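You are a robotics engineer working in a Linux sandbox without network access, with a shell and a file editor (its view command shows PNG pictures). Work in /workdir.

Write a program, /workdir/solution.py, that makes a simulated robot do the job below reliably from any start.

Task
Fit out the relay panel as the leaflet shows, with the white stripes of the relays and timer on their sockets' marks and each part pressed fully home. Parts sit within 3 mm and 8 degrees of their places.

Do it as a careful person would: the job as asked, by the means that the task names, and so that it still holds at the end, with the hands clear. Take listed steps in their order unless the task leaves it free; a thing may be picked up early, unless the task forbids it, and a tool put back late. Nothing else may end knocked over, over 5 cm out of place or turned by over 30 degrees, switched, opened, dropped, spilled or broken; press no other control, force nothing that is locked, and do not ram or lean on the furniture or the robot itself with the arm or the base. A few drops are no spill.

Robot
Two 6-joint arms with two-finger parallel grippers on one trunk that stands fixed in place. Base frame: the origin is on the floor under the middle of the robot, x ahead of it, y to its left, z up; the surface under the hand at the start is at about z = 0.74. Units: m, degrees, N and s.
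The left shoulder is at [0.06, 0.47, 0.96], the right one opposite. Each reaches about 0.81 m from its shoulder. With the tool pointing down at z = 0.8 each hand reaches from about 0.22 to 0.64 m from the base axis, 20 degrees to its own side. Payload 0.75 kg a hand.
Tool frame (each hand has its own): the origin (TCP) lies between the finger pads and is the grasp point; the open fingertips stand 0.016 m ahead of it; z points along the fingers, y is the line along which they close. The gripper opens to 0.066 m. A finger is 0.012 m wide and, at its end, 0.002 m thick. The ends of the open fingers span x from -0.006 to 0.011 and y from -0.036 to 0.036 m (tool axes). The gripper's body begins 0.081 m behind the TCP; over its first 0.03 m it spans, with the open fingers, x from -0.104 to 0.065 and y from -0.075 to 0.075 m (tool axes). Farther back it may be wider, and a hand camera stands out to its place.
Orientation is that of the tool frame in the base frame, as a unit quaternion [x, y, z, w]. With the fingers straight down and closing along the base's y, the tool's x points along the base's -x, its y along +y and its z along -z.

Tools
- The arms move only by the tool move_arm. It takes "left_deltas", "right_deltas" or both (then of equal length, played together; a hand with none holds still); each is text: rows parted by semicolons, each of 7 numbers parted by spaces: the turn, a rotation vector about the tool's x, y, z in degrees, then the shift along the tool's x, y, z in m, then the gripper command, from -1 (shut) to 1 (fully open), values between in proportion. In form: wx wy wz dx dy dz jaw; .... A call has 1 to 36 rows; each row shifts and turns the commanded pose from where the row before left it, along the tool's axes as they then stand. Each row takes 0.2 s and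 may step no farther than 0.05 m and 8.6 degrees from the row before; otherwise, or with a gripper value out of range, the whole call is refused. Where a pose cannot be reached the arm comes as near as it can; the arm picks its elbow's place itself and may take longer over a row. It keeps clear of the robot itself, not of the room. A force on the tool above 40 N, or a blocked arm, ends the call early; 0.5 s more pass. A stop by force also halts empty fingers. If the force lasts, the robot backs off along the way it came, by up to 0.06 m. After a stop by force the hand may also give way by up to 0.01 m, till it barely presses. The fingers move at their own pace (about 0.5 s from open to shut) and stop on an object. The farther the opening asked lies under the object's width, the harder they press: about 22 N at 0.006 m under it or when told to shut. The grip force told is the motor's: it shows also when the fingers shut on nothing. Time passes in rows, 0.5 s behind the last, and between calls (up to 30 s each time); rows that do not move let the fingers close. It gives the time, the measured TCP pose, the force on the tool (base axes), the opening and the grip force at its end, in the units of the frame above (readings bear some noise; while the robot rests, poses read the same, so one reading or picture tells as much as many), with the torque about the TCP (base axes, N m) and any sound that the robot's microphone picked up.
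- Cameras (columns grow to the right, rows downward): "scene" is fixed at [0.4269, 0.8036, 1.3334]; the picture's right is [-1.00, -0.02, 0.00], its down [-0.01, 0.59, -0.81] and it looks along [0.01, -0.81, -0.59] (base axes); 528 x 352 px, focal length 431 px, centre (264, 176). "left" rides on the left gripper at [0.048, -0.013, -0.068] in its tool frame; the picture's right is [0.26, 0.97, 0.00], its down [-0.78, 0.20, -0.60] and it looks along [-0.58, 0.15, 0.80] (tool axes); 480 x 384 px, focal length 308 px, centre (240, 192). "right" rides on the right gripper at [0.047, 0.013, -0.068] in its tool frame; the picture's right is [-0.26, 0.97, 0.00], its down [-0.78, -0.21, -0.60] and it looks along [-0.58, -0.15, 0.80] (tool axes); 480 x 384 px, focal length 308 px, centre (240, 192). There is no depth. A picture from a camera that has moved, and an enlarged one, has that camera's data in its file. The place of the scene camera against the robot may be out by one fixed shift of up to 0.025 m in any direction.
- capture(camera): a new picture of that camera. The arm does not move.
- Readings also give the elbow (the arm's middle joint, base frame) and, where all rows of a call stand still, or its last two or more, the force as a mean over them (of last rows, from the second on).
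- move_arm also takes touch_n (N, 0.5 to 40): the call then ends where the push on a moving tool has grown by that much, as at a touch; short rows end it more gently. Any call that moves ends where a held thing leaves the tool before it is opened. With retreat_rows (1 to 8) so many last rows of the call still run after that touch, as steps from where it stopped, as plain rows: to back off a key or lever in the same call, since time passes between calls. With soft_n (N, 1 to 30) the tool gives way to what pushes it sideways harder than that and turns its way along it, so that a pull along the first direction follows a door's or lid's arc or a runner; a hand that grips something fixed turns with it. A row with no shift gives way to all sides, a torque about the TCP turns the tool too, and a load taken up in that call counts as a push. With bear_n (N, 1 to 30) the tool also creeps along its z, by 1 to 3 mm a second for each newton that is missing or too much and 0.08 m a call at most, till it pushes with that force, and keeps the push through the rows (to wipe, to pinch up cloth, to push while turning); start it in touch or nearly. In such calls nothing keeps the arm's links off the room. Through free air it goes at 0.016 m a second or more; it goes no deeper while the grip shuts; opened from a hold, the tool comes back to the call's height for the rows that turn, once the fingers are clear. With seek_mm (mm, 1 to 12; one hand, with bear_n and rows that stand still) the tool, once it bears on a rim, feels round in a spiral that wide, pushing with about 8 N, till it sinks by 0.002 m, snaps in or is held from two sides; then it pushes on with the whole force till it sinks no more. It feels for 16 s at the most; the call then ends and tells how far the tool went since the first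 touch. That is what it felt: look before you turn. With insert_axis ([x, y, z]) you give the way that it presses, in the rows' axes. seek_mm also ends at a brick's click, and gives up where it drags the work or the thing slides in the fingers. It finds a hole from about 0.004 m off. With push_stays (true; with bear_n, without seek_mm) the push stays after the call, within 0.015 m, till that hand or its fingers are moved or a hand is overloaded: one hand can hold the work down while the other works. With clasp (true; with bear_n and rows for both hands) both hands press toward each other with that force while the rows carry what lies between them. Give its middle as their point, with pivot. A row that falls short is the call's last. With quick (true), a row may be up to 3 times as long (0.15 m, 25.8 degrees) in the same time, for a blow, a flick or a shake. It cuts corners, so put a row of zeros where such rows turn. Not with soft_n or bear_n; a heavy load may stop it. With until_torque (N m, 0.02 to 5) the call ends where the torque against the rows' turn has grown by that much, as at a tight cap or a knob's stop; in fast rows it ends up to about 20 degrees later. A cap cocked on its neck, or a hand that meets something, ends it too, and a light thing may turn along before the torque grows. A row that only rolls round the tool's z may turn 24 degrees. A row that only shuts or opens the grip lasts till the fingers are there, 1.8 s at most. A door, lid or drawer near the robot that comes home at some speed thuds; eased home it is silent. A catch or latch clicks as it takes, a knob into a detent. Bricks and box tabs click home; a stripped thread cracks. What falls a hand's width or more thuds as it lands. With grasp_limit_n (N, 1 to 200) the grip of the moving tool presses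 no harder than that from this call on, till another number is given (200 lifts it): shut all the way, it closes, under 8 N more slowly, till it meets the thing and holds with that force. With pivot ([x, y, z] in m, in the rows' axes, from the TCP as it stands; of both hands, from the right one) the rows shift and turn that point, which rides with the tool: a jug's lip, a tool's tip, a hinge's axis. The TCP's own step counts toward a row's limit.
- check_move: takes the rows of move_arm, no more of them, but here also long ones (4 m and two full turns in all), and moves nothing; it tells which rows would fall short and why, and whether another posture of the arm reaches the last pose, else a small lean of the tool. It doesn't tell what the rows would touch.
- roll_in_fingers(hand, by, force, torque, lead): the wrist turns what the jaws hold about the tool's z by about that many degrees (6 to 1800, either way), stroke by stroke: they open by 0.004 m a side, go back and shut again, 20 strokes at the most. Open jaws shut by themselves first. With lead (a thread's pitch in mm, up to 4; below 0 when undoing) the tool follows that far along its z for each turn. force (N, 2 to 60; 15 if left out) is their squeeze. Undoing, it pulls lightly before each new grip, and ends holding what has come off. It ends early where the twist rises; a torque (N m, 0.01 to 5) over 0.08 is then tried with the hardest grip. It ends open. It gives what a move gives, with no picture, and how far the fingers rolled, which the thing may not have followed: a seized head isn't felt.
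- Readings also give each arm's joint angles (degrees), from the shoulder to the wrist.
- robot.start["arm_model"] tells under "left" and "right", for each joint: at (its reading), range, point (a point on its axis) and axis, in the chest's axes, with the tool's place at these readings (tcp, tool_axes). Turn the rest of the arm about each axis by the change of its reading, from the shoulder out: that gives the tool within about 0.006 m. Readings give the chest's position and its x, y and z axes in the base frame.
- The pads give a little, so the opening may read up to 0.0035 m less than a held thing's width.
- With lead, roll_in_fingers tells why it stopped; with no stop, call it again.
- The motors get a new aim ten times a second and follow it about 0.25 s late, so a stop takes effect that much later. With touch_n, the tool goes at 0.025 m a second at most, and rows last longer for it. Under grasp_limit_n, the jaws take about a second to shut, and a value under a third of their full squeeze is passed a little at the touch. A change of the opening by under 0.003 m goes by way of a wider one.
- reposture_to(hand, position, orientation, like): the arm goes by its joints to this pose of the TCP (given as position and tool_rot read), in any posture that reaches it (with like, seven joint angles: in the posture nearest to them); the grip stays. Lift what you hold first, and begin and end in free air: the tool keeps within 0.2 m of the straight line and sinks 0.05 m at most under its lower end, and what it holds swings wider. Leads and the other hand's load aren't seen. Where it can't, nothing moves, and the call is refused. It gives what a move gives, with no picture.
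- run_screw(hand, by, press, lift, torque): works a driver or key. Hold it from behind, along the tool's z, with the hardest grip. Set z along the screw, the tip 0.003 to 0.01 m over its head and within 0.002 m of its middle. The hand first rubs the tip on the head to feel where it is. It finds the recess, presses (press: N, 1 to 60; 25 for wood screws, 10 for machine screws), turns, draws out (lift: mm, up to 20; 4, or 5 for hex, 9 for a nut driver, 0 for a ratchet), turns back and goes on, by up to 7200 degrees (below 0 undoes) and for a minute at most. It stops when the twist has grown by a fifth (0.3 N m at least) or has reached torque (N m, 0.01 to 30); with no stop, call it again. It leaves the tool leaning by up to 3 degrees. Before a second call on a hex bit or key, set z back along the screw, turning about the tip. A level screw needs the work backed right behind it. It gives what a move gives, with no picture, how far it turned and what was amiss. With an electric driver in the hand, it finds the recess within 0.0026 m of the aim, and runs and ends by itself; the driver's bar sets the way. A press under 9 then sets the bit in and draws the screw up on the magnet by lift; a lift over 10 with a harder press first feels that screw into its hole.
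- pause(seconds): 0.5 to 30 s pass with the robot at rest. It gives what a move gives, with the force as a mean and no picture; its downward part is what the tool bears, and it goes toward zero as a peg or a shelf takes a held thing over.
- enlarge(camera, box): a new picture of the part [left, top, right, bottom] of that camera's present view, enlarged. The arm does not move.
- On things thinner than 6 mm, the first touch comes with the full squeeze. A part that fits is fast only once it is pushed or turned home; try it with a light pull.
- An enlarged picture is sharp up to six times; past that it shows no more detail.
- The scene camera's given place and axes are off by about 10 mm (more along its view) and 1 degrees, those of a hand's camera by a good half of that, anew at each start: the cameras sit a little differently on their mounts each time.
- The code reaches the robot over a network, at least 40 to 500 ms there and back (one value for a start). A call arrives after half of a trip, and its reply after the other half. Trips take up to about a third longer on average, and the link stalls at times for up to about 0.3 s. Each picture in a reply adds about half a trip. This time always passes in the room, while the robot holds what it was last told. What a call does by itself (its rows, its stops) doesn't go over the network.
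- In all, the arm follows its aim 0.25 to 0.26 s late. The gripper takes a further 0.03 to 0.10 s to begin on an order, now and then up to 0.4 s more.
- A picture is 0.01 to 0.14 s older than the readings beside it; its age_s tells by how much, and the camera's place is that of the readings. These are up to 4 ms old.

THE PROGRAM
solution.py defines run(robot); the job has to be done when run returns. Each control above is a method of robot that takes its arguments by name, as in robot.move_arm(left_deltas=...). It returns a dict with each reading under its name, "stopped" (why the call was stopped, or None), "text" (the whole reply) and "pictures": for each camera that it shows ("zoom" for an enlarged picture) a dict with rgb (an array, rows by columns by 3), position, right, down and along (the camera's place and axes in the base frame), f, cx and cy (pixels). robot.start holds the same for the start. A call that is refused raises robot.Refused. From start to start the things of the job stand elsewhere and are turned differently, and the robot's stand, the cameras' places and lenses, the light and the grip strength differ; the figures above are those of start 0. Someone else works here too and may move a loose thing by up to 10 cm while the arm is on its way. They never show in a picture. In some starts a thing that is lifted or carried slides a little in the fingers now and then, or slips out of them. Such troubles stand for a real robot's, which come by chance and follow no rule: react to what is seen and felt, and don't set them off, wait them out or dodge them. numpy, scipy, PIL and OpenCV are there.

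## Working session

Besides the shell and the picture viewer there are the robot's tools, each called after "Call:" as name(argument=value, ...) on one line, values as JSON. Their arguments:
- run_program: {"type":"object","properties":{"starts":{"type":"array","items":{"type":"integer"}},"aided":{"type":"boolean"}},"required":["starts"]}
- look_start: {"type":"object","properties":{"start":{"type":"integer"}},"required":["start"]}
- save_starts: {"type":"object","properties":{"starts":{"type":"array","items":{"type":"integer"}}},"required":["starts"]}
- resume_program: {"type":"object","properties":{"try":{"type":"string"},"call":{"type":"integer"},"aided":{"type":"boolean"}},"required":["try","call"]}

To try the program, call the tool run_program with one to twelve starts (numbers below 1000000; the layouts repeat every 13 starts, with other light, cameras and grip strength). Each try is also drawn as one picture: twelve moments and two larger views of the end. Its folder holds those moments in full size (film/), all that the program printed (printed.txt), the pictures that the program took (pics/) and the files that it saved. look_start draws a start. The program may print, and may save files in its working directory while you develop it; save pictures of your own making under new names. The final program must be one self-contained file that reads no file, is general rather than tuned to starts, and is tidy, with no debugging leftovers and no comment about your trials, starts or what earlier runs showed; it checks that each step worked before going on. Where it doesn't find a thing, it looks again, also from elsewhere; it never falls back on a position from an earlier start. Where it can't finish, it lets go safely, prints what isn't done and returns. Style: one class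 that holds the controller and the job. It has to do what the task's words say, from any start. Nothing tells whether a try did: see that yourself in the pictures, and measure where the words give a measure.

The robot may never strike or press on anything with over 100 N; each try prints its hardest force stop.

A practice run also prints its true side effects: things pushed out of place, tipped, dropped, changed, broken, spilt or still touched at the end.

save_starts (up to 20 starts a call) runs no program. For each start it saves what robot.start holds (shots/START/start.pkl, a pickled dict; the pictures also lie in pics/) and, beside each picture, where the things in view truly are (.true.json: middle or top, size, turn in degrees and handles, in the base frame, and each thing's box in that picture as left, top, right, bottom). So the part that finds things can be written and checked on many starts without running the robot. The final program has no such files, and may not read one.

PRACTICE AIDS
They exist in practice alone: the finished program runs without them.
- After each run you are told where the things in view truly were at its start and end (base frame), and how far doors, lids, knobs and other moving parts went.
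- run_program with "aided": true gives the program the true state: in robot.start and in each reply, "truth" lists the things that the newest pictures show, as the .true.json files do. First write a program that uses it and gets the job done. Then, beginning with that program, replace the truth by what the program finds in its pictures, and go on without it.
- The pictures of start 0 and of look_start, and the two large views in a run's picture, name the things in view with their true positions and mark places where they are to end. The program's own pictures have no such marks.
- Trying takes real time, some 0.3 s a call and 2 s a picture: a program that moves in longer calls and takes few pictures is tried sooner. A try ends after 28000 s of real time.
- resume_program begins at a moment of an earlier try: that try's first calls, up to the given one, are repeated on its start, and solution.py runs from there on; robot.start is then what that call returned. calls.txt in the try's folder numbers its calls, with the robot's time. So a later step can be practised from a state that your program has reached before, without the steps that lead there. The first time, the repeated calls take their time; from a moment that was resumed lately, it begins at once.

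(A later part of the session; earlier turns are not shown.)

```bash
cd /workdir && cat dev/x_base.py dev/sm.sh dev/lg.sh; cat runs/030_start92/printed.txt; grep -n -v -E "settle|push|aligned" runs/030_start92/log.txt | cut -c1-170 | tail -120
```

```text
import pickle,time,traceback
cv2.setNumThreads(1)
np.set_printoptions(precision=1,suppress=True,linewidth=200)
U=np.array([1e3]*3+[57.3]*3)
def kind_named(n):
    if 'timer' in n: return kind_of('relay','grey')
    if 'fuse cover' in n: return kind_of('cover','grey')
    for s in('fuse','plug','relay'):
        if n.endswith(s): return kind_of(s,n.split()[0])
def nm(kd): return kd['colour'][:3]+kd['shape'][0].upper()
class Dev(PanelFitter):
    def __init__(s,robot):
        s.logf=open('log.txt','w');s.df=open('data.pkl','wb');s.n=0;s.now=[];s.calls=0;s.t0=time.time()
        class R:
            def __getattr__(_,n):
                f=getattr(robot,n)
                if n in('start','Refused'): return f
                def g(**k):
                    s.calls+=1;r=f(**k)
                    if n in('capture','enlarge'): t=r.get('truth') or [];s.now=t['things'] if isinstance(t,dict) else t
                    if r.get('heard'): s.note('heard',r['heard'])
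                    return r
                return g
        super().__init__(R())
    def note(s,*w):
        if w[0]=='step': return s.save('state',s.reading['time'],w[1],[{**p,'kind':(p['kind']['shape'],p['kind']['colour'])} for p in s.parts],s.clutter[::2,::2].astype(np.float16))
        if 'MISHAP' in str(w[0]) and not isinstance(w[1],RuntimeError): w=(*w,[l for l in traceback.format_exc().splitlines() if 'File' in l][-4:])
        if str(w[0]).startswith('===='): w=(*w[:-1],w[-1]*1e3,'call',s.calls,'cpu %.0f real %.0f'%(time.process_time(),time.time()-s.t0))
        print('%.0f'%s.reading['time'],*['%.2f'%x if isinstance(x,(float,np.floating)) else ' '.join(str(x).split()) for x in w],file=s.logf,flush=True)
        if s.reading['time']>LIMIT and str(w[0]).startswith('===='): raise SystemError('time')
    def save(s,*x): pickle.dump(x,s.df);s.df.flush()
    def look(s,*a,**k):
        v=super().look(*a,**k);v['n']=s.n;s.n+=1
        s.save('view',{**v,'truth':s.now,'t':s.reading['time'],'rgb':cv2.imencode('.png',v['rgb'])[1].ravel(),'free':cv2.imencode('.png',v['free'])[1].ravel()});return v
    def find_panel(s):
        V=super().find_panel();s.save('cal',s.panel,[(v['camera'],v['balance']) for v in V],s.errors,s.mounts,s.sightings);return V
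    def seen(s,what,f,V,g,fits=None):
        P=s.panel;d=P[:3,3]-[round((P[0,3]-.03)/.05)*.05+.03,round((P[1,3]-.01)/.05)*.05+.01,.74]
        c=[t for t in s.now if kind_named(t['name']) is f['kind']];o=''
        if c: t=min(c,key=lambda t:norm(t['centre']+d-middle_of(f)));o=('err',(middle_of(f)-t['centre']-d)*1e3,'tilt',t['tilt'],int(np.degrees(np.arccos(f['pose'][2,2].clip(-1,1)))),'yaw',t['yaw'],int(np.degrees(np.arctan2(-f['pose'][1,1],-f['pose'][0,1]))))
        s.note(what,[v['n'] for v in V],nm(f['kind']),'g',f['grade'],'o',f['outline'],*(('from',nm(g['kind']),g['grade'],fits[0]['grade'],len(fits)) if fits else ()),'moved',(middle_of(f)-middle_of(g))*1e3,int(norm(offset(g['pose'],f['pose'])[3:])*57.3),*o,f.get('stripe',''))
        s.save('fit',what,[(v['n'],v['camera']) for v in V],f['kind']['shape'],f['kind']['colour'],f['pose'],(g['kind']['shape'],g['kind']['colour'],g['pose']))
    def play(s,h,o,**k):
        a=s.aim[h];r=super().play(h,o,**k);s.save('move',h,np.array([a,*o]),s.read_pose(h),s.tool(h),s.reading[h+'_wrist_force'],s.reading['time'],s.opening(h))
        if not r: s.note('stop' if k else 'STOPPED',str(s.reading['stopped'])[:110],[l for l in s.reading['text'].split('\n') if 'short' in l])
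        return r
LIMIT=3500
def run(robot):
    s=Dev(robot)
    try: s.fit_out()
    except Exception: s.note([l for l in traceback.format_exc().splitlines() if 'File' in l][-4:],traceback.format_exc().splitlines()[-1])
    s.note('END cpu %.0f real %.0f'%(time.process_time(),time.time()-s.t0),'home',sum(bool(p.get('home')) for p in s.parts))
#!/bin/bash
# short summary of runs
for r in "$@"; do grep -e "====" -e MISHAP -e PRESS -e STOPPED -e END -e "File " -e " seek " -e "off seat" -e "set down" -e "heard [^s]" -e " drag " /workdir/runs/$r/log.txt | python3 -c "
import sys,re
o='## $r:'
for l in sys.stdin:
    w=l.split()
    if '====' in l: o+=' | %s %s%s %s%s'%(w[0],w[3][:3],w[4][0].upper(),w[6][0],w[5].split('.')[0])
    elif ' seek ' in l: o+=' '+w[2][0]
    elif 'off seat' in l: o+=' h%.1f'%float(w[4])+('' if w[6]=='True' else '?')
    elif 'set down' in l: o+=' dn'
    else: o+=' <'+re.sub('stopped in |hand out of reach, approached as far as the arm can: ','',l.strip())[:75]+'>'
print(o)"; done
#!/bin/bash
# lg.sh RUN from to [width]
grep -v -e " settle " -e aligned -e "^[0-9]* sight" -e " dest " -e "heard snap" -e " stop stopped in row . (.* hand): it sank" /workdir/runs/$1/log.txt | awk -v a=$2 -v b=$3 '$1>=a && $1<=b' | cut -c1-${4:-170}
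Stopped: the black plug can't be fitted
Not fitted: black plug, blue relay, orange relay, timer
635:1867 measure [219, 220] bluR g 1.08 o 0.69 moved [-0.8 -0.8 1. ] 0 err [-0.3 -0.5 0.1] tilt 0 0 yaw 150.00 149 [ 3.5 -0.2 -1.3 -0.2]
638:1888 inspect [221, 222] bluR g 1.08 o 0.86 moved [-0.1 0.6 -0.6] 1 err [ 0.6 0.2 -0.5] tilt 0 0 yaw 150.00 149 [ 4.1 -0.7 -1.4 -0.6]
639:1888 ==== MOVE blue relay 4.78 left [474.7 165.7 776.5] call 885 cpu 207 real 2031
640:1898 hover [223] bluR g 1.08 o 0.85 moved [ 0.1 -0.5 0.3] 0 err [ 0.7 -0.3 -0.2] tilt 0 0 yaw 150.00 149 [ 4.1 -0.7 -1.4 -0.6]
644:1905 shut 32.20 32.80 [-0.3 -0.1 -0.7] 29.70
645:1907 dest 4.78 False
648:1913 measure [224, 225] bluR g 1.08 o 0.74 moved [-0.3 0.3 -0.5] 0 err [ 0.1 -0.2 -0.6] tilt 1 1 yaw 150.00 149 [ 4.1 -0.7 -1.4 -0.6]
649:1913 dest 3.28 False
654:1916 measure [226, 227] bluR g 1.08 o 0.74 moved [0.4 0.2 0.1] 0 err [ 0.2 -0. -0.4] tilt 0 0 yaw 150.00 149 [ 3.1 -0.4 -1.5 -0.4]
657:1919 pre [-0.7 -0.9 19.6 -0.4 0.1 -0.3]
658:1938 stop None []
659:1938 seek False [-2.4 1.2 0.3 -0.7 -0.3 2.2]
661:1938 measure [228, 229] bluR g 1.08 o 0.69 moved [-0.3 -0.9 0.8] 0 err [-0.1 -1.2 0.2] tilt 0 0 yaw 153.00 152 [ 2.5 -0.2 -1.7 -0.3]
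664:1957 inspect [230, 231] bluR g 1.08 o 0.86 moved [-0. 1. -0.7] 0 err [ 0.8 -0.2 -0.5] tilt 0 0 yaw 153.00 152 [ 3.7 -0.6 -1.9 -0.7]
665:1957 ==== MOVE blue relay 6.45 left [328.9 -33.4 756.4] call 915 cpu 213 real 2089
666:1970 hover [232] bluR g 0.80 o 0.82 moved [1. 0.4 1.2] 0 err [ 0.8 -1.5 1.6] tilt 90 89 yaw 176.00 -155 [ 1.8 -0.6 -0.7 -1.6]
670:1977 shut 32.20 32.80 [ 0.4 -0.1 0.6] 29.40
671:1979 dest 6.38 False
673:1988 measure [233, 234] bluR g 0.80 o 0.57 moved [ 1.1 0.2 -0.8] 0 err [ 0.4 -0.4 -1. ] tilt 90 90 yaw -34.00 -88 [ 1.8 -0.6 -0.7 -1.6]
674:1988 dest 4.88 False
679:1997 set down -1.06
680:2017 inspect [235, 236] bluR g 0.96 o 0.83 moved [ 0. -0.1 0.7] 1 err [ 0.7 -0.9 -0. ] tilt 90 89 yaw 88.00 52 [ 1.8 -0.6 -0.8 -1.7]
681:2017 ==== MOVE blue relay 6.34 left [390.8 145.7 756. ] call 943 cpu 220 real 2132
682:2030 hover [237] bluR g 0.96 o 0.82 moved [-0.8 -0.1 -0.1] 0 err [-0.1 -0.9 -0.1] tilt 90 89 yaw 88.00 61 [ 1.8 -0.6 -0.8 -1.7]
686:2038 shut 32.20 32.80 [ 0.2 -0.1 -0.4] 29.70
687:2039 dest 6.34 False
688:2045 measure [238, 239] bluR g 0.96 o 0.56 moved [ 1.2 -1.8 -0.5] 1 err [ 1.7 -1.8 -1.2] tilt 91 91 yaw -122.00 -61 [ 1.8 -0.6 -0.8 -1.7]
689:2045 dest 4.84 False
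694:2052 set down -0.04
695:2074 inspect [240, 241] bluR g 0.84 o 0.79 moved [-0.1 0.7 0.5] 0 err [-0.2 -1.6 0.7] tilt 90 89 yaw 88.00 51 [ 1.2 -0.7 -1.1 -1.7]
696:2074 ==== MOVE blue relay 6.34 left [389.9 146.9 756.7] call 970 cpu 227 real 2173
697:2088 hover [242] bluR g 0.84 o 0.82 moved [-0.1 0.6 -0.4] 0 err [-0.2 -1. 0.3] tilt 90 89 yaw 88.00 48 [ 1.2 -0.7 -1.1 -1.7]
701:2095 shut 32.20 32.80 [-0. 0.7 -0.2] 29.40
702:2096 dest 6.34 False
703:2103 measure [243, 244] bluR g 0.84 o 0.54 moved [ 1.6 -1.9 -0.9] 1 err [ 2. -2.2 -0.7] tilt 90 91 yaw -160.00 -63 [ 1.2 -0.7 -1.1 -1.7]
704:2103 dest 4.84 False
708:2110 set down -0.24
709:2130 inspect [245, 246] bluR g 0.94 o 0.83 moved [-0.4 1.2 -0. ] 1 err [ 0.8 -0.7 0.1] tilt 90 89 yaw 87.00 114 [ 1.2 -0.7 -0.9 -1.8]
710:2130 ==== MOVE blue relay 6.34 left [388.8 147.8 756.1] call 996 cpu 234 real 2213
711:2143 hover [247] bluR g 0.94 o 0.82 moved [-0.6 -0.4 0.2] 0 err [ 0.2 -1.1 0.3] tilt 90 89 yaw 87.00 124 [ 1.2 -0.7 -0.9 -1.8]
715:2151 shut 32.20 32.80 [ 0.5 0. -0.1] 30.00
716:2152 dest 6.34 False
717:2158 measure [248, 249] bluR g 0.94 o 0.56 moved [ 1. -1.3 -0.6] 2 err [ 1.7 -1.9 -1.1] tilt 90 91 yaw -82.00 -45 [ 1.2 -0.7 -0.9 -1.8]
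718:2158 dest 4.84 False
723:2166 set down 0.06
724:2187 inspect [250, 251] bluR g 0.96 o 0.83 moved [ 0.4 0.7 -0.7] 1 err [ 0.9 -0.4 -0.3] tilt 90 89 yaw 88.00 74 [ 1.4 -0.7 -0.8 -1.8]
725:2187 ==== MOVE blue relay 6.34 left [390. 147.2 755.7] call 1023 cpu 240 real 2245
726:2199 hover [252] bluR g 0.96 o 0.83 moved [-0.9 -0.2 -0. ] 0 err [-0. -0.5 -0.4] tilt 90 89 yaw 88.00 93 [ 1.4 -0.7 -0.8 -1.8]
730:2206 shut 32.20 32.80 [ 0.1 -0.6 0.7] 29.60
731:2208 dest 6.34 False
732:2215 measure [253, 254] bluR g 0.96 o 0.54 moved [ 1.6 -1.5 -0.2] 2 err [ 1.2 -1.7 -1.2] tilt 90 91 yaw -147.00 -69 [ 1.4 -0.7 -0.8 -1.8]
733:2215 dest 4.84 False
737:2221 set down 0.01
738:2235 inspect [255, 256] bluR g 0.95 o 0.82 moved [-1.1 0.8 -0.4] 1 err [-0.2 -0.1 -0. ] tilt 90 89 yaw 87.00 98 [ 1.7 -0.7 -0.8 -2. ]
739:2235 ==== MOVE orange relay 6.66 left [373.1 242.5 757.1] call 1048 cpu 246 real 2278
740:2247 hover [257] oraR g 1.01 o 0.86 moved [0.1 0.6 0. ] 0 err [-0.8 -0.5 1.2] tilt 90 88 yaw 68.00 68 [ 3.7 -0.4 -0.4 -0.5]
744:2254 shut 32.20 32.80 [ 0.4 0.2 -0.1] 30.00
745:2256 dest 6.60 False
746:2267 measure [258, 259] oraR g 1.01 o 0.57 moved [-0.2 0.8 -3.5] 2 err [ 0.8 -0.4 -0.8] tilt 91 89 yaw -120.00 -120 [ 3.7 -0.4 -0.4 -0.5]
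747:2267 dest 5.10 False
751:2273 set down -0.21
752:2295 inspect [260, 261] oraR g 0.91 o 0.82 moved [ 0. -0.9 0.7] 1 err [-0. -1.3 1.1] tilt 90 89 yaw -118.00 -118 [ 4.8 -1.1 -0.7 -1. ]
753:2300 more [ 4.5 -1. -0.6 -0.9] orange
754:2300 ==== MOVE orange relay 6.56 right [325. -34.8 757.1] call 1077 cpu 252 real 2322
755:2310 hover [263] oraR g 0.91 o 0.79 moved [ 0.6 1.1 -0.3] 0 err [ 0.6 -0.3 0.8] tilt 90 89 yaw -118.00 -118 [ 4.5 -1. -0.6 -0.9]
759:2317 shut 32.20 32.80 [ 0. 1. -0.5] 29.80
760:2319 dest 6.56 False
762:2325 measure [264, 265] oraR g 0.91 o 0.59 moved [-0.1 1.5 0.7] 0 err [0.6 1.7 1.2] tilt 90 90 yaw -149.00 -149 [ 4.5 -1. -0.6 -0.9]
763:2325 dest 5.06 False
769:2334 set down 0.93
770:2350 inspect [266, 267] oraR g 1.11 o 0.81 moved [-0.2 -1.4 -2.1] 0 err [ 0.5 -0.3 -0.5] tilt 90 89 yaw -150.00 -150 [ 4.4 -0.6 -0.5 -0.6]
771:2350 ==== MOVE orange relay 6.56 right [326.5 -33.8 755.5] call 1103 cpu 257 real 2356
772:2358 hover [268] oraR g 1.11 o 0.78 moved [ 0.6 -0.4 0.4] 0 err [ 1. -0.8 -0. ] tilt 90 89 yaw -150.00 -150 [ 4.4 -0.6 -0.5 -0.6]
776:2365 shut 32.20 32.80 [-0.4 -0.6 0.6] 30.20
777:2366 dest 6.56 False
779:2373 measure [269, 270] oraR g 1.11 o 0.60 moved [-0.5 1.1 1.2] 1 err [0.2 0.4 0.9] tilt 90 89 yaw -150.00 -149 [ 4.4 -0.6 -0.5 -0.6]
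780:2373 dest 5.06 False
786:2382 set down 0.56
787:2397 inspect [271, 272] oraR g 1.09 o 0.80 moved [ 0. 0.1 -1.3] 0 err [ 0.1 0.4 -0.1] tilt 90 90 yaw -150.00 -149 [ 4.4 -0.5 -0.5 -0.6]
788:2397 ==== MOVE orange relay 6.56 right [326.2 -33.1 755.9] call 1130 cpu 263 real 2387
789:2405 hover [273] oraR g 1.09 o 0.79 moved [ 0.6 -0.6 0.5] 0 err [ 0.7 -0.2 0.4] tilt 90 90 yaw -150.00 -150 [ 4.4 -0.5 -0.5 -0.6]
793:2412 shut 32.20 32.80 [-0.8 -1.3 0.4] 30.00
794:2414 dest 6.56 False
796:2419 measure [274, 275] oraR g 1.09 o 0.59 moved [-0.5 1.3 1.2] 1 err [0.1 0.5 0.6] tilt 90 89 yaw -150.00 -150 [ 4.4 -0.5 -0.5 -0.6]
797:2419 dest 5.06 False
803:2429 set down 1.16
804:2444 inspect [276, 277] oraR g 1.09 o 0.80 moved [ 0.3 -0.4 -2.5] 0 err [ 0.4 -0.2 -0.7] tilt 90 90 yaw -150.00 -149 [ 4.4 -0.5 -0.4 -0.6]
805:2444 ==== MOVE orange relay 6.56 right [326.5 -33.7 755.3] call 1156 cpu 269 real 2421
806:2452 hover [278] oraR g 1.09 o 0.78 moved [ 0.3 -0.5 0.4] 0 err [ 0.7 -0.7 -0.3] tilt 90 90 yaw -150.00 -149 [ 4.4 -0.5 -0.4 -0.6]
811:2460 shut 32.20 32.80 [-0.5 -1.1 -0.1] 30.90
812:2462 dest 6.56 False
814:2468 measure [279, 280] oraR g 1.09 o 0.58 moved [-0.6 1.6 2. ] 2 err [-0.6 0.7 1.1] tilt 90 89 yaw -150.00 -150 [ 4.4 -0.5 -0.4 -0.6]
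815:2468 dest 5.06 False
821:2477 set down 1.17
822:2492 inspect [281, 282] oraR g 1.12 o 0.82 moved [ 0.3 -0.4 -1.5] 1 err [ 0.3 -0.2 0.3] tilt 90 89 yaw -150.00 -150 [ 4.4 -0.4 -0.4 -0.6]
823:2492 ==== MOVE orange relay 6.56 right [327.4 -32.7 756.3] call 1184 cpu 275 real 2457
824:2500 hover [283] oraR g 1.12 o 0.79 moved [ 0.3 -0.9 0.7] 0 err [ 0.6 -1.1 1.1] tilt 90 89 yaw -150.00 -150 [ 4.4 -0.4 -0.4 -0.6]
828:2508 shut 32.20 32.80 [-0.6 -1.2 0.8] 29.90
829:2509 dest 6.56 False
831:2516 measure [284, 285] oraR g 1.12 o 0.60 moved [-0.6 1.1 -0.6] 0 err [-0.1 0.3 0.5] tilt 91 89 yaw -150.00 -149 [ 4.4 -0.4 -0.4 -0.6]
832:2516 dest 5.06 False
838:2524 set down 0.47
839:2540 inspect [286, 287] oraR g 1.08 o 0.80 moved [-0.3 -0.5 -1.5] 0 err [ 0.3 -0.8 -0.3] tilt 90 90 yaw -150.00 -149 [ 4.4 -0.4 -0.4 -0.6]
840:2540 ==== MOVE black plug inf None [432.5 47.1 748.9] call 1212 cpu 277 real 2490
841:2540 drag left [433.7 48.7 770.9] [419.7 -28.3 770.9]
846:2566 stop None []
847:2566 dragged [3.3 0.8 4.9] [-5.1, 5.4, 3.6]
848:2570 stop None []
849:2570 dragged [-2.3 -0.9 -1.5] [-2.8, 2.9, 1.9]
850:2574 stop None []
851:2574 dragged [ 3.3 1.6 -14.2] [-5.1, 7.9, 4.7]
852:2577 stop None []
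853:2577 dragged [ 2.4 1.9 -13.9] [-4.3, 6.8, 4.4]
856:2600 inspect [289, 290] blaP g 0.29 o 0.53 moved [25.4 22.8 11.6] 123 err [ 19. -50.2 14.5] tilt 90 19 yaw -178.00 85 
862:2643 pass False 8 ['blackplug']
865:2657 inspect [296, 297] blaP g 1.14 o 0.80 moved [-0.6 0.1 0.3] 1 err [ 0.3 0.5 -0.1] tilt 90 90 yaw -178.00 2 
866:2657 pass True 3 []
867:2657 pass False 16 []
868:2657 pass True 6 []
869:2662 END cpu 286 real 2568 home 9
```

```bash
cd /workdir; dev/sm.sh 030_start92 030_start89 030_start90 030_start91 030_start96
```

```text
## 030_start92: | 429 greF r3 dn | 501 greF l0 T h0.0 | 555 greF r2 T h0.1 | 612 redF r0 T h0.0 | 672 greC r2 T h0.5 | 724 greC r1 T <760 heard pop> h0.1 | 771 greC r0 T h0.1 | 817 redP r3 T h-0.1 | 877 yelP Ninf <877 drag left [627.5 100.5 768.5] [669.5 156.5 768.5]> | 917 greR l6 dn | 985 yelP l15 dn | 1054 yelP r0 T h0.1 | 1121 bluP l7 dn | 1180 bluP r0 T h0.3 | 1244 greR l5 dn | 1294 greR l5 dn | 1340 greR l5 dn | 1388 greR l5 dn | 1438 greR l5 dn | 1483 bluR l4 F | 1558 bluR r6 dn | 1610 bluR l4 F | 1680 bluR l4 F | 1747 bluR l4 F | 1817 bluR l4 F | 1888 bluR l4 F | 1957 bluR l6 dn | 2017 bluR l6 dn | 2074 bluR l6 dn | 2130 bluR l6 dn | 2187 bluR l6 dn | 2235 oraR l6 dn | 2300 oraR r6 dn | 2350 oraR r6 dn | 2397 oraR r6 dn | 2444 oraR r6 dn | 2492 oraR r6 dn | 2540 blaP Ninf <2540 drag left [433.7 48.7 770.9] [419.7 -28.3 770.9]> <2662 END cpu 286 real 2568 home 9>
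## 030_start89: | 426 greF r3 dn | 491 greF l0 T h-0.1 | 570 greF r6 dn | 636 greF l0 T h0.1 | 709 redF r2 T h0.8 | 763 greC r3 dn | 817 greC l0 T h0.2 | 888 greC r4 dn | 940 greC l0 T h0.3 | 1014 greC r5 dn | 1067 greC l0 T h0.2 | 1129 redP l7 dn | 1187 redP r1 T h0.3 | 1265 yelP r2 T h0.1 | 1333 bluP l3 F <1420 PRESS 0.39 1.10 1.50 True> h0.6 | 1475 blaP l11 <1490 MISHAP the jaws didn't shut on the part as they should> | 1510 blaP l10 <1533 MISHAP the jaws didn't shut on the part as they should> | 1554 blaP l12 <1574 heard pop> <1578 MISHAP the jaws didn't shut on the part as they should> | 1592 blaP l18 <1612 MISHAP the jaws didn't shut on the part as they should> | 1633 blaP linf <1633 drag left [597.8 76.7 799.2] [457.8 216.7 799.2]> <1665 heard pop> | 1682 blaP l8 <1697 MISHAP the jaws didn't shut on the part as they should> | 1783 blaP r0 T h0.1 | 1863 bluR l1 F h-0.1 | 1949 oraR l12 dn | 2018 oraR l8 F | 2104 oraR l3 F h-0.3 | 2196 bluR l12 dn | 2272 bluR r6 F dn | 2364 bluR r6 F dn | 2461 bluR r6 T h-0.3 | 2562 greR l13 dn | 2622 greR l8 dn | 2679 greR r1 T h-0.2 <2770 END cpu 184 real 2429 home 14>
## 030_start90: | 511 greF r3 dn | 573 greF l0 T h-0.1 | 639 greF r2 T h0.0 | 708 redF r1 T h0.1 | 770 greC l0 T h0.3 | 834 greC r2 T h0.6 | 899 greC r1 T h0.4 | 966 redP l3 F h0.3 | 1056 yelP r2 T h-0.1 | 1127 bluP l2 F h0.7 | 1220 blaP r0 T h0.4 | 1292 bluR l0 T h0.0 | 1387 oraR l11 dn | 1450 oraR l6 F | 1539 oraR l1 F h-0.3 | 1634 bluR l7 dn <1682 STOPPED row 1 (left hand): the force on the tool passed its limit at 4> | 2145 bluR r8 dn | 2209 bluR r1 T h-0.0 | 2304 greR l8 dn | 2374 greR r0 T h-0.4 <2470 END cpu 284 real 2410 home 14>
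## 030_start91: | 602 greR l5 dn | 660 greF r4 dn | 706 greF l0 T h-0.1 | 771 greF r8 dn | 818 greF l0 T h0.1 | 874 redF r4 dn | 921 redF l0 T h-0.0 | 975 greC l0 T h0.2 | 1035 greC r3 dn | 1084 greC l0 T h0.4 | 1139 greC r3 dn | 1194 greC l0 T h0.5 | 1255 redP l1 T h0.1 | 1330 yelP r0 F h0.2 | 1390 bluP l1 T h0.9 | 1472 blaP l7 F <1523 STOPPED row 5 (left hand): the force on the tool passed its limit at 4> | 1538 blaP l1 T h0.1 | 1606 bluR l0 T h-0.1 | 1687 oraR l2 F h0.6 | 1774 bluR l5 F | 1847 bluR l2 T h-0.1 | 1936 greR r1 F h-0.5 <2023 END cpu 169 real 2113 home 14>
## 030_start96: | 466 greF r4 dn | 542 greF l0 T h-0.1 | 599 greF r4 dn | 655 greF l0 T h-0.1 | 725 redF l0 T h0.1 | 789 greC r3 dn | 850 greC l0 T h0.3 | 912 greC r3 dn | 980 greC l0 T h0.5 | 1044 greC r3 T h0.2 | 1119 redP l0 T h0.1 | 1206 yelP l2 T h0.2 | 1282 bluP l0 T h0.6 | 1351 blaP l0 T h0.2 | 1434 greR l10 dn | 1507 bluR l0 F h-0.2 | 1587 oraR l1 F h0.2 | 1665 bluR l2 F F h-0.3 | 1794 greR r2 T h-0.2 <1894 END cpu 147 real 2024 home 14>
```

```bash
cd /workdir && cat src/f_grasp.py
```

```text
# ---------------------------------------------------------------- planning grasps

PAD = np.array([3.5, 0, 11]) * MM
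TIP = np.array([3.5, 0, 16]) * MM
PLAY = 0.008
RELEASE = 0.006
REGRASP = 3.0


@functools.cache
def grasps_of(shape):
    """Tool poses in a part's frame, the widths that they grip, their costs, and their extra costs at the seat.

    Where no hand reaches a relay's faces, it is taken by two opposite edges, a little deeper in the fingers.
    """
    if shape == "fuse":
        grips = [((x, 0, z), 0, 13.7, abs(x) / 30 + cost, 0) for x in (-7, 0, 7) for z, cost in ((1, 0), (3.5, 1))]
        grips.append(((0, 0, 2), 90, 50.7, 1, np.inf))
    elif shape == "cover":
        grips = [((0, 0, 32), 0, 12, 0, 0), ((0, 0, 32), 90, 30, 0.3, 0), ((0, 0, 14), 0, 27.9, 0.8, np.inf)]
    elif shape == "plug":
        grips = [((0, 0, 13), 90, 13, 0, 0), ((0, 0, 13), 0, 31, 0.2, 0)]
        grips += [((x, 0, 13), 0, 31, 0.5, 0) for x in (-3, 3)] + [((0, y, 13), 90, 13, 1, np.inf) for y in (-8, 8)]
    else:
        grips = [((0, 0, z), yaw, 32.8, cost, 0) for z, cost in ((30, 0), (41, 0.2)) for yaw in range(0, 360, 90)]
        grips += [(turn("z", yaw)[:3, :3] @ (x, 0, z), yaw, 32.8, 1, np.inf)
                  for x in (-9, 9) for z in (20, 38) for yaw in range(0, 360, 90)]
        grips += [((0, 0, 36), yaw, 45.5, 4, 0) for yaw in range(45, 360, 90)]
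    tilts = np.arange(-60, 61, 6) if shape == "fuse" else np.arange(-180, 180, 6)
    tools = np.concatenate([pose(at=np.multiply(point, MM)) @ turn("z", yaw) @ turn("y", 180 + tilts)
                            @ pose(at=-PAD) @ shift(z=0.004 if yaw % 90 else 0) for point, yaw, *_ in grips])
    widths, costs, at_seat = np.repeat([grip[2:] for grip in grips], len(tilts), 0).T
    return tools, widths * MM, costs, at_seat


def alike(kind, frame, roll=48):
    """The poses in which the part fills the same room and serves the same."""
    if kind["shape"] == "fuse":
        level = frame @ turn("x", np.degrees(np.arctan2(-frame[2, 1], frame[2, 2])))
        return combined(level, turn("x", np.arange(-roll, roll + 1, 8)), turn("z", [0, 180]))
    return frame @ turn("z", [0] if kind["shape"] == "relay" else [0, 180])


def margins_of(heights):
    """The map grown by wider and wider margins, each with the cost of coming within it."""
    things = np.where(heights > TABLE + MM, heights, 0)
    return [(padded(things, side * MM) + above * MM, cost)
            for side, above, cost in ((8, 5, 0.3), (4, 3, 1.0), (2, 1, 3.0), (0, 0, np.inf))]


def crowding(margins, tools, openings):
    """The cost of how near the hand comes to things at each of the poses."""
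    costs = np.zeros(len(tools))
    for opening in np.unique(openings):
        points, index = hand_points(opening).astype(np.float32), np.flatnonzero(openings == opening)
        for some in np.array_split(index, len(index) // 500 + 1):
            placed = apply(tools[some].astype(np.float32), points)
            column, row = np.moveaxis(np.rint(cells(placed)).astype(int), -1, 0)
            cell = row.clip(0, MAP_SIZE[0] - 1) * MAP_SIZE[1] + column.clip(0, MAP_SIZE[1] - 1)
            for heights, cost in margins:
                costs[some[(placed[..., 2] < heights.ravel()[cell]).any(1)]] = cost
            costs[some[placed[..., 2].min(1) < TABLE - MM]] = np.inf
    return costs


def effort(hand, margins, tools, openings):
    """The cost of taking the hand to each of the poses; infinite where it can't go."""
    costs = np.full(tools.shape[:-2], np.inf)
    openings = np.broadcast_to(openings, costs.shape)
    upright = (tools[..., 2, 2] < -0.3) & (openings <= FULL_OPENING)
    costs[upright] = 1.5 * strain(hand, tools[upright]) + 2 * (1 + tools[upright][:, 2, 2])
    within = np.isfinite(costs)
    costs[within] += crowding(margins, tools[within], openings[within])
    return costs


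def efforts(margins, tools, openings):
    return np.array([effort(hand, margins, tools, openings) for hand in SIDE])


def pick_options(part, margins):
    """The cost of each hand's each grasp on a loose part, the tool's pose for it and the opening it needs.

    Where nothing better is left, the jaws meet the part askew and turn it. Grasps that have failed cost more.
    """
    kind, middle = part["kind"], pose(at=middle_of(part))
    grasps, widths, own, _ = grasps_of(kind["shape"])
    skews, same = np.array([0, -10, 10, -20, 20, -32, 32, -44, 44]), alike(kind, part["pose"], 24)
    tools = combined(middle @ turn("z", skews) @ inverse(middle), same)[:, None] @ grasps
    skews = np.radians(np.repeat(np.abs(skews), len(same)))[:, None]
    openings = widths / np.cos(skews) + 0.016 * np.tan(skews) + PLAY
    openings[(skews > 0) & (widths > 0.04)] = np.inf
    costs = efforts(margins, tools, openings) + skews * (1 + 300 * widths) + own
    for failed in part.get("failed", ()):
        costs += 3 * ramp(norm(tools[..., :3, :3] - failed[:3, :3]).max(-1), 0.8, 0.2)
    best, each = costs.argmin(1), np.arange(len(grasps))
    return costs.min(1), tools[best, each], openings[best, each]


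def rests_for(kind, panel, heights, avoid):
    """Poses in which a part may be set down in between, away from some places, and the cost of each."""
    plan, yaws = ground_plan(), turn("z", np.arange(0, 360, 30))
    taken = np.any([norm(plan - place[:2]) < 0.06 for place in avoid], 0)
    room = cv2.distanceTransform(((heights < TABLE + MM) & ~taken).astype(np.uint8), cv2.DIST_L2, 3) * CELL
    room = np.minimum(room, plan[..., 0] - BENCH_EDGE - 0.02)
    reaches = [norm(plan - SHOULDER[hand][:2]) for hand in SIDE]
    spots = []
    for far in (np.maximum(*reaches).clip(0.57), np.abs(reaches[0] - 0.48), np.abs(reaches[1] - 0.48)):
        worth = 8 * np.minimum(room, 0.05) + np.minimum(room, 0.09) - far - 0.3 * norm(plan - panel[:2, 3])
        spots.append(plan[np.unravel_index(worth.argmax(), worth.shape)])
    ways = [(np.eye(4), 0.5 if kind["shape"] in ("fuse", "cover") else 2.5)]
    if kind["shape"] == "cover":
        ways += [(turn("x", side), 1) for side in (-90, 90)]
    elif kind["shape"] != "fuse":
        ways += [(turn("y", 90) @ turn("z", side), 1) for side in range(0, 360, 90 if kind["shape"] == "relay" else 180)]
    ways = [(way @ pose(at=-kind["middle"]), cost) for way, cost in ways]
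    rests = [(shift(*spot, TABLE - lowest(kind, way)) @ yaw @ way, cost)
             for spot in spots for way, cost in ways for yaw in yaws]
    holes, turns = {"relay": (RELAY_RESTS, range(0, 360, 15)), "plug": (PLUG_RESTS, (90, 270))}.get(
        kind["shape"], ((), ()))
    for x, y in holes:
        hole = panel @ shift(x * MM, y * MM, HOLDER_TOP * MM)
        around = norm(plan - hole[:2, 3]) < 0.028
        if heights[around].max() < hole[2, 3] + MM and not (taken & around).any():
            rests += [(hole @ turn("z", angle), 0.5) for angle in turns]
    return tuple(map(np.array, zip(*rests)))


def heights_with(ground, parts):
    heights = ground.copy()
    for part in parts:
        raise_map(heights, part["kind"]["solids"], part["pose"])
    return heights


def seat_is_free(seated, parts):
    loose = heights_with(np.zeros(MAP_SIZE, np.float32), [part for part in parts if not part.get("home")])
    return headroom(padded(loose, 0.002), seated["pose"], seated["kind"]["rough"]["points"]) > 0


def seat_costs(seated, margins):
    """The cost of seating a part with each hand's each grasp."""
    grasps, widths, _, at_seat = grasps_of(seated["kind"]["shape"])
    return efforts(margins, alike(seated["kind"], seated["pose"])[:, None] @ grasps, widths + RELEASE).min(1) + at_seat


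def plan_move(part, seated, parts, ground, panel, before=(), avoid=()):
    """The best grasp with which to start a loose part on its way to its seat, by way of rests if need be.

    If other parts have to be seated before it, it is only set aside.
    """
    kind = part["kind"]
    grasps, widths, own, _ = grasps_of(kind["shape"])
    heights = heights_with(ground, others(parts, part))
    margins = margins_of(heights)
    picks, tools, openings = pick_options(part, margins)
    direct = seat_costs(seated, margins_of(heights_with(ground, before)) if before else margins)
    barred = direct.min() == np.inf or not (before or seat_is_free(seated, others(parts, part)))
    if barred or picks.min() == np.inf:
        return {"cost": np.inf, "part": part, "barred": barred}
    rests, rest_costs = rests_for(kind, panel, heights, avoid)
    at_rest, by_rest = efforts(margins, rests[:, None] @ grasps, widths + PLAY), direct
    for _ in range(3):
        onward = (at_rest + own + np.minimum(direct, by_rest)[:, None]).min((0, 2)) + rest_costs + REGRASP
        by_rest = (at_rest + onward[:, None]).min(1)
    costs = picks + (by_rest if before else np.minimum(direct, by_rest))
    best = np.unravel_index(costs.argmin(), costs.shape)
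    return {"cost": costs[best], "part": part, "hand": list(SIDE)[best[0]], "tool": tools[best], "grasp": grasps[best[1]],
            "opening": openings[best], "width": widths[best[1]], "seated": None if before else seated,
            "rests": rests, "onward": onward, "margins": margins}


def next_move(to_do, parts, ground, panel):
    """What to take next: a part for the next seat, or else one that has to be set aside first.

    That is one which stands in the way, or one which would be hard to reach once this seat is filled.
    An infinite cost means that the part has to be dragged.
    """
    def aside(part, most_moves):
        turn_of = next((k for k, later in enumerate(to_do) if k and later["kind"] is part["kind"]), None)
        if turn_of is None or part.get("moves", 0) >= most_moves:
            return {"cost": np.inf, "part": part, "barred": True}
        return plan_move(part, to_do[turn_of], parts, ground, panel, to_do[:turn_of], places)

    def pick_cost(part, around):
        return pick_options(part, margins_of(heights_with(ground, others(around, part))))[0].min()

    seated, loose = to_do[0], [part for part in parts if not part.get("home")]
    moves = [plan_move(part, seated, parts, ground, panel) for part in loose if part["kind"] is seated["kind"]]
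    best = min(moves, key=lambda move: (move["cost"], move.get("barred", False)))
    places = np.array([middle_of(best["part"]), middle_of(seated)])
    near = sorted(others(loose, best["part"]), key=lambda part: norm(places - middle_of(part)).min())
    for gone in ([[part] for part in near[:4]] + [near[:4]] if best["cost"] > 9 and near else ()):
        freed = plan_move(best["part"], seated, others(parts, *gone), ground, panel)
        if freed["cost"] < best["cost"] - 3 or (best.get("barred") and not freed.get("barred")):
            for move in (aside(part, 2 if best["cost"] < np.inf else 6) for part in gone):
                if move["cost"] < np.inf or (best.get("barred") and not move.get("barred")):
                    return move
    if best.get("barred"):
        raise RuntimeError("no hand reaches the seat")
    for part in near:
        if norm(middle_of(part) - places[1] - [0.07, 0, 0]) < 0.16:
            later = pick_cost(part, others(parts, best["part"]) + [seated])
            if later > 4 and pick_cost(part, parts) < later - 2.5 and (move := aside(part, 2))["cost"] < np.inf:
                return move
    return best


def press_plan(part, margins):
    """The hand and the pose with which the shut fingertips best press on the middle of a part's top."""
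    top = middle_of(part) + UP * (part["kind"]["fine"]["corners"][:, 2].max() - part["kind"]["middle"][2])
    heading = np.degrees(np.arctan2(part["pose"][1, 0], part["pose"][0, 0]))
    tools = fingertip_poses(top, heading, np.arange(-60, 61, 5)).reshape(-1, 4, 4)
    costs = efforts(margins, tools, 0)
    hand, best = np.unravel_index(costs.argmin(), costs.shape)
    if costs[hand, best] == np.inf:
        raise RuntimeError("no finger reaches the part's top")
    return list(SIDE)[hand], tools[best]


def fingertip_poses(point, heading, tilts):
    """Poses that put the shut fingertips on a point: for each tilt, from all sides."""
    return pose(at=point) @ turn("z", heading + np.arange(0, 360, 15)) @ turn("y", 180 + tilts)[:, None] @ pose(at=-TIP)


def routes(tolls):
    """For each cell of a grid, the cost of the cheapest way to it from the middle one."""
    costs = np.full(tolls.shape, np.inf)
    costs[len(tolls) // 2, len(tolls) // 2] = 0
    for _ in range(2 * len(tolls)):
        costs = np.minimum(costs, ndimage.grey_erosion(costs, structure=-np.hypot(*np.mgrid[-1:2, -1:2])) + tolls)
    return costs


def drag_plan(part, heights):
    """The hand and the poses with which a fingertip best drags a part, by its top, to where a grasp reaches it."""
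    margins, points = margins_of(heights), apply(part["pose"], part["kind"]["rough"]["points"])
    moves = shift(*np.mgrid[-20:21, -20:21] * 0.007)
    placed = apply(moves, points)
    rubbing = (placed[..., 2] < lookup(margins[2][0], cells(placed)) - 3 * MM).sum(-1)
    free = rubbing <= rubbing[20, 20] * ramp(norm(moves[..., :3, 3]), 0.03, 0.01)
    free &= placed[..., 0].min(-1) >= min(points[:, 0].min(), BENCH_EDGE + 0.03)
    own = ndimage.grey_erosion(heights_with(np.zeros(MAP_SIZE, np.float32), [part]), 3)
    top = np.c_[ground_plan()[own > 0], own[own > 0] + MM]
    top = top[top[:, 2] > np.median(top[:, 2]) - MM]
    top = top[np.argsort(norm(top - top.mean(0)))[::len(top) // 14 + 1]]
    tools = np.hstack([fingertip_poses(spot, 5 * k, np.arange(-56, 57, 7)) for k, spot in enumerate(top)])
    ways = []
    for hand, costs in zip(SIDE, efforts(margins, tools, 0) + np.linspace(0, 2, tools.shape[1])):
        for tool in tools[np.arange(len(tools)), costs.argmin(1)][costs.min(1) < np.inf]:
            tolls = np.full(free.shape, np.inf)
            tolls[free] = effort(hand, margins, moves[free] @ tool, 0)
            ways.append((hand, tool, routes(tolls)))
    lengths = np.min([costs for *_, costs in ways] + [np.full(free.shape, np.inf)], 0)
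    goals = np.argwhere((lengths < np.inf) & (norm(moves[..., :3, 3]) > 0.015))
    if not len(goals):
        raise RuntimeError("no grasp and no fingertip reaches the part")

    def worth(goal):
        there = {"kind": part["kind"], "pose": moves[goal] @ part["pose"]}
        reach = min(norm(middle_of(there) - SHOULDER[hand]) for hand in SIDE)
        return min(pick_options(there, margins)[0].min(), 30 * reach) + 0.03 * lengths[goal]

    trail = [min(map(tuple, goals[np.random.default_rng(0).permutation(len(goals))[:120]]), key=worth)]
    hand, tool, costs = min(ways, key=lambda way: way[2][trail[0]])
    while costs[trail[-1]] > 0:
        row, column = trail[-1]
        around = np.pad(costs, 1, constant_values=np.inf)[row:row + 3, column:column + 3]
        trail.append(tuple(np.add(trail[-1], divmod(around.argmin(), 3)) - 1))
    return hand, np.array([moves[cell] for cell in trail[::-1]]) @ tool
```

```bash
cd /workdir && cat src/b_models.py src/e_plan.py
```

```text
# ---------------------------------------------------------------- the things of the job
# The panel's x points away from the robot. A part's frame is that of its seat on the panel.

ALONG_X = turn("y", 90)
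FUSE_SEATS = [(-42, 102), (-42, 62), (-42, 22)]
PLUG_SEATS = {"red": (-18, -36), "yellow": (-18, -96), "blue": (-62, -36), "black": (-62, -96)}
RELAY_SEATS = [(50, 93), (50, 31), (50, -31), (50, -93)]
RELAY_RESTS = [(x, y) for x in (-61, 5) for y in (202, 268)]
PLUG_RESTS = [(80, y) for y in (174, 218, 262, 306)]
HOLDER_TOP = 17
ENTRY = {"fuse": 12.6 * MM, "cover": 19 * MM, "plug": 14.5 * MM, "relay": 12.5 * MM}


def panel_solids():
    solids = [block(0, 0, 176, 262, 0, 6.8, "white", 3)]
    solids += [rod(81 * a, 124 * b, 3.4, 6.8, 8, "steel") for a in (-1, 1) for b in (-1, 1)]
    for x, y in RELAY_SEATS:
        solids += [block(x, y, 58, 46.2, 7, 15, "black"), block(x, y, 34.6, 33, 15, 24.2, "black", 1.5),
                   block(x - 14.7, y, 5.9, 7.7, 24.2, 24.4, "white"), rod(x, y, 4.1, 24.2, 24.3, "black")]
        for side in (-1, 1):
            solids += [block(x + side * 23.1, y + end, 11.7, 1.6, 15, 18.5, "black") for end in (-22.4, 22.4)]
            solids += [rod(x + side * 23.2, y + 11.13 * (k - 1.5), 2.9, 17.1, 17.2, "steel") for k in range(4)]
    for x, y in FUSE_SEATS:
        solids.append(block(x, y, 71.6, 35.7, 7, 17, "black"))
        for side in (-1, 1):
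            solids += [block(x + side * 21, y, 8.9, 13.9, 17, 21.7, "brass"),
                       block(x + side * 27.9, y, 1.9, 11.8, 17, 33.8, "black")]
            solids += [block(x + side * 21, y + jaw, 8.9, 3.1, 17, 34.2, "brass") for jaw in (-9.3, 9.3)]
    for colour, (x, y) in PLUG_SEATS.items():
        solids.append(block(x, y, 19.8, 39.8, 7, 24.6, colour, 2))
        for pin in (-9.5, 9.5):
            solids += [rod(x, y + pin, 3.3, 24.9, 25, "brass"), rod(x, y + pin, 1.95, 25, 25.1, "black")]
    return solids


def holder_solids():
    """The wooden holders that are screwed down beside the panel."""
    solids = [block(-28, 235, 124, 124, 0, HOLDER_TOP, "wood"), block(80, 240, 44, 164, 0, HOLDER_TOP, "wood"),
              block(-60, -240, 44, 128, 0, 6.3, "wood")]
    solids += [rod(x, y, 11.8, HOLDER_TOP, HOLDER_TOP + 0.1, "clear") for x, y in RELAY_RESTS]
    solids += [block(x, y, 25.6, 5.6, HOLDER_TOP, HOLDER_TOP + 0.1, "black") for x, y in PLUG_RESTS]
    return solids + [block(-60 + x, -240 + y + side, 6.4, 2, 6.3, 12, "wood")
                     for x in (-18, 18) for y in (-46, 0, 46) for side in (-9, 9)]


def fuse_solids(colour):
    return [rod(0, 0, 6.85, -15.6, 15.6, colour, ALONG_X), rod(0, 0, 7.18, 15.6, 25.35, "steel", ALONG_X),
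            rod(0, 0, 7.18, -25.35, -15.6, "steel", ALONG_X)]


def cover_solids(colour):
    return [block(0, 0, 64, 27.9, 0, 23.3, colour), block(0, 0, 30, 12, 23.3, 35.3, colour, 2.5),
            block(0, 0, 30, 12, 35.3, 35.4, "white", 2.5)]


def plug_solids(colour):
    return [block(0, 0, 13, 31, 0, 22.1, colour, 2.5),
            block(0, 0, 1.6, 19, 22.1, 22.2, "black" if colour == "yellow" else "white"),
            rod(0, -9.5, 1.9, -15.3, 0, "steel", sides=8), rod(0, 9.5, 1.9, -15.3, 0, "steel", sides=8)]


def relay_solids(colour):
    """A relay, or with a grey case the timer. The pins come last."""
    stripe = np.array([(0.3, -3.55), (50.8, -3.55), (50.8, 3.55), (0.3, 3.55)])
    solids = [block(0, 0, 32.8, 32.8, 0, 5.1, "black", 2),
              block(0, 0, 32.7, 32.7, 5.1, 49.2, "clear" if colour == "blue" else colour, 1.5),
              block(0, 0, 32.8, 32.8, 49.2, 50.8, colour, 1.5), block(-12.2, 0, 9.3, 7.1, 50.8, 51, "white"),
              prism(stripe, 16.6, 16.8, "steel", turn("y", -90)), rod(0, 0, 3.85, -12.8, 0, "black", sides=8)]
    if colour == "grey":
        solids.append(rod(3.8, 0, 9.2, 50.8, 55, "black"))
    return solids + [rod(8.6 * np.cos(angle), 8.6 * np.sin(angle), 1.35, -10.8, 0, "steel", sides=6)
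                     for angle in np.radians(np.arange(22.5, 360, 45))]


def finger_solids(opening):
    """The tapering ends of the two fingers and then their shafts, in the tool's frame."""
    def ring(x0, x1, y0, y1, z):
        return [(x0, y0, z), (x1, y0, z), (x1, y1, z), (x0, y1, z)]

    rings = np.array([ring(-29, 28, 4.3, 29, -50), ring(-17.8, 16.7, 4.3, 21.2, -28), ring(-2, 8, 0, 1.75, 16)])
    rings = rings * MM + [0, opening / 2, 0]
    return [(piece, "black") for pair in (rings[1:], rings[:2]) for piece in (pair, pair[:, ::-1] * [1, -1, 1])]


STATION = panel_solids() + holder_solids()
SHAPES = {"fuse": fuse_solids, "cover": cover_solids, "plug": plug_solids, "relay": relay_solids}


@functools.cache
def rough_panel():
    model = make_model(panel_solids(), 9)
    open_above = ~hidden(model, 9 * UP, model["spots"] + model["spot_normals"] * 1e-4)
    return {**model, **{name: model[name][open_above] for name in ("spots", "spot_normals", "colours")}}


@functools.cache
def kind_of(shape, colour):
    """What is known of one kind of part."""
    solids = SHAPES[shape](colour)
    fine = make_model(solids, 1.2)
    return {"shape": shape, "colour": colour, "solids": solids, "fine": fine,
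            "rough": make_model(solids[:-8] if shape == "relay" else solids, 3),
            "middle": (fine["corners"].min(0) + fine["corners"].max(0)) / 2}


def name_of(kind):
    name = f"{kind['colour']} {kind['shape']}"
    return {"grey cover": "fuse cover", "grey relay": "timer"}.get(name, name)


def steps_of_job():
    """The kinds of part and their seats on the panel, in the leaflet's order."""
    steps = [("fuse", colour, at, 29) for colour, at in zip(("green", "green", "red"), FUSE_SEATS)]
    steps += [("cover", "grey", at, 17) for at in FUSE_SEATS]
    steps += [("plug", colour, at, 26.3) for colour, at in PLUG_SEATS.items()]
    steps += [("relay", colour, at, 25.3) for colour, at in zip(("blue", "orange", "blue", "grey"), RELAY_SEATS)]
    return [(kind_of(shape, colour), shift(x * MM, y * MM, z * MM)) for shape, colour, (x, y), z in steps]


def middle_of(part):
    return apply(part["pose"], part["kind"]["middle"][None])[0]


def bodies(parts):
    return [(part["kind"]["solids"], part["pose"]) for part in parts]


def others(parts, *left_out):
    return [part for part in parts if not any(part is other for other in left_out)]


def lacking(parts):
    """The kinds of which the job needs more than these parts."""
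    needed = [kind for kind, _ in steps_of_job()]
    return [kind for kind in {id(kind): kind for kind in needed}.values()
            if sum(part["kind"] is kind for part in parts) < sum(other is kind for other in needed)]


# ---------------------------------------------------------------- where to look from

CAMERA = np.array([0.048, 0, -0.068])
NEAR = (0.2, 0.27, 0.35, 0.45)
FAR = (0.3, 0.36, 0.45)


def viewing_poses(hand, point, distance, slant):
    """Tool poses that show the point between the open fingers, `slant` degrees off the tool's axis."""
    bearing = np.degrees(np.arctan2(*(point - SHOULDER[hand])[1::-1]))
    lean, swing, roll = (grid.ravel() for grid in np.meshgrid(
        np.arange(-24, 85, 12), np.arange(-36, 37, 12), np.arange(-160, 161, 20)))
    ahead = CAMERA + distance * turn("y", -slant)[:3, 2]
    tools = (pose(at=point) @ turn("z", bearing) @ turn("y", 180 - lean) @ turn("x", swing) @ turn("z", roll)
             @ pose(at=-ahead))
    return tools[strain(hand, tools) < 0.8]


def sight_lines(tools, point):
    return unit(apply(tools, CAMERA[None])[..., 0, :] - point)


def survey_poses(hand, panel):
    """Poses, high over the bench, that show a hand's side of the work place from several directions."""
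    side, chosen = SIDE[hand], []
    for x, y, toward in ((0, 0, (0, 0.7)), (0, 0, (-0.7, 0)), (-0.16, 0.02, (0, 0)), (-0.16, 0.18, (0, -0.3)),
                         (-0.16, 0.33, (0, 0.1)), (-0.12, 0.2, (0.4, 0.3)), (0, 0.17, (0, 0)), (0, 0.33, (-0.3, -0.4)),
                         (0.13, 0.3, (0, 0)), (0.13, 0.18, (-0.2, 0.6)), (0.14, 0.05, (0, 0)),
                         (0.13, 0.2, (-0.7, -0.2))):
        point = apply(panel, np.array([[x, y * side, 0]]))[0]
        tools = np.concatenate([viewing_poses(hand, point, distance, 21) for distance in (0.35, 0.4)])
        tools = tools[tools[:, 2, 3] > np.where(tools[:, 0, 3] > panel[0, 3] + 0.06, 1.03, 0.98)]
        if len(tools):
            wanted = unit(np.array([toward[0], toward[1] * side, 1]))
            cost = norm(sight_lines(tools, point) - wanted) + 0.1 * strain(hand, tools)
            chosen.append(tools[np.argmin(cost + np.abs(joints(hand, tools)[:, 5]) / 1500)])
    return chosen


def arm_points(hand, tool):
    """Points along the middle of an arm, from its shoulder to its tool."""
    angles = joints(hand, tool)
    elbow = turn("z", angles[..., 0]) @ turn("y", angles[..., 1]) @ shift(ELBOW_AHEAD, 0, UPPER_ARM)
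    knots = [0 * elbow[..., :3, 3], elbow[..., :3, 3], wrist_of(hand, tool), tool[..., :3, 3] - SHOULDER[hand]]
    return SHOULDER[hand] + np.concatenate([np.linspace(a, b, 6, axis=-2) for a, b in zip(knots, knots[1:])], -2)


def hand_solids(opening):
    """The fingers, the gripper with its cameras and the wrist, in the tool's frame."""
    return finger_solids(opening) + [
        block(0, 0, 48, opening / MM + 64, -72, -50, "black"), block(-7, 0, 64, 162, -98, -72, "black"),
        block(56, 0, 24, 56, -92, -64, "black"), block(-82, 0, 80, 50, -140, -92, "black"),
        block(-12, 0, 64, 66, -240, -98, "black")]


def in_sight(eyes, points, heights, blockers=()):
    """For each eye, the share of the points that neither things on the bench nor the solids hide from it."""
    rays = unit(eyes[:, None] - points)
    steps = points[:, None] + rays[:, :, None] * np.r_[np.arange(6, 60, 6), np.arange(60, 220, 16)][:, None] * MM
    clear = steps[..., 2] > lookup(heights, cells(steps))
    for rings in blockers:
        normals, anchors = facets(rings)
        clear &= (steps @ normals.T > (normals * anchors).sum(1) + 2 * MM).any(-1)
    return clear.all(-1).mean(-1)


def lookout(hand, now, points, heights, clutter, shun, elevation, distances, busy=None):
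    """The cost of the best pose from which a hand's camera sees the points, and that pose.

    It looks from another side than the eyes in `shun`. `busy` is the other hand's pose and opening, if that stays.
    """
    site = points.mean(0)
    tools = np.concatenate([viewing_poses(hand, site, distance, 21) for distance in distances])
    eyes = apply(tools, CAMERA[None])[:, 0]
    lines = unit(eyes - site)
    costs = (norm(eyes - site) + np.abs(np.degrees(np.arcsin(lines[:, 2])) - elevation) / 60
             + 0.3 * strain(hand, tools) + np.abs(joints(hand, tools) - joints(hand, now)).max(-1) / 500)
    for eye in shun:
        costs += ramp(lines @ unit(eye - site), 0.5, 1) ** 2
    if busy:
        costs[arms_apart(hand, tools, busy[0]) < 0.21] = np.inf
    index = np.argsort(costs)[:min(np.isfinite(costs).sum(), 600)]
    blanket = padded(np.maximum(heights, clutter).clip(TABLE + 0.055), 0.03)
    index = index[headroom(blanket, tools[index], hand_points(FULL_OPENING)[::3]) > 0.04]
    if not len(index):
        return np.inf, None
    blockers = [apply(busy[0], rings) for rings, _ in hand_solids(busy[1])] if busy else ()
    costs = costs[index] - 2.5 * in_sight(eyes[index], points, heights, blockers)
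    return costs.min(), tools[index[costs.argmin()]]


def arms_apart(hand, tools, other):
    """For each pose of a hand, how near the middle of its arm comes to that of the other arm."""
    return norm(arm_points(hand, tools)[:, :, None] - arm_points(OTHER[hand], other)).min((1, 2))


def hover_pose(hand, tool, heights):
    """A pose on the way to a grasp, clear of all things, from which the hand's camera sees the part."""
    backs = np.array([0.04, 0.07, 0.1, 0.14])
    poses = shift(z=0.03) @ tool @ shift(z=-backs)
    lifts = (0.028 - headroom(padded(heights, 0.012), poses, hand_points(FULL_OPENING))).clip(0)
    poses = shift(z=lifts) @ poses
    ahead = unit(apply(inverse(poses) @ tool, PAD[None])[:, 0] - CAMERA)
    return poses[np.argmin(lifts + backs + ramp(ahead[:, 0], -0.15, 0.3) + np.isinf(strain(hand, poses)))]
```

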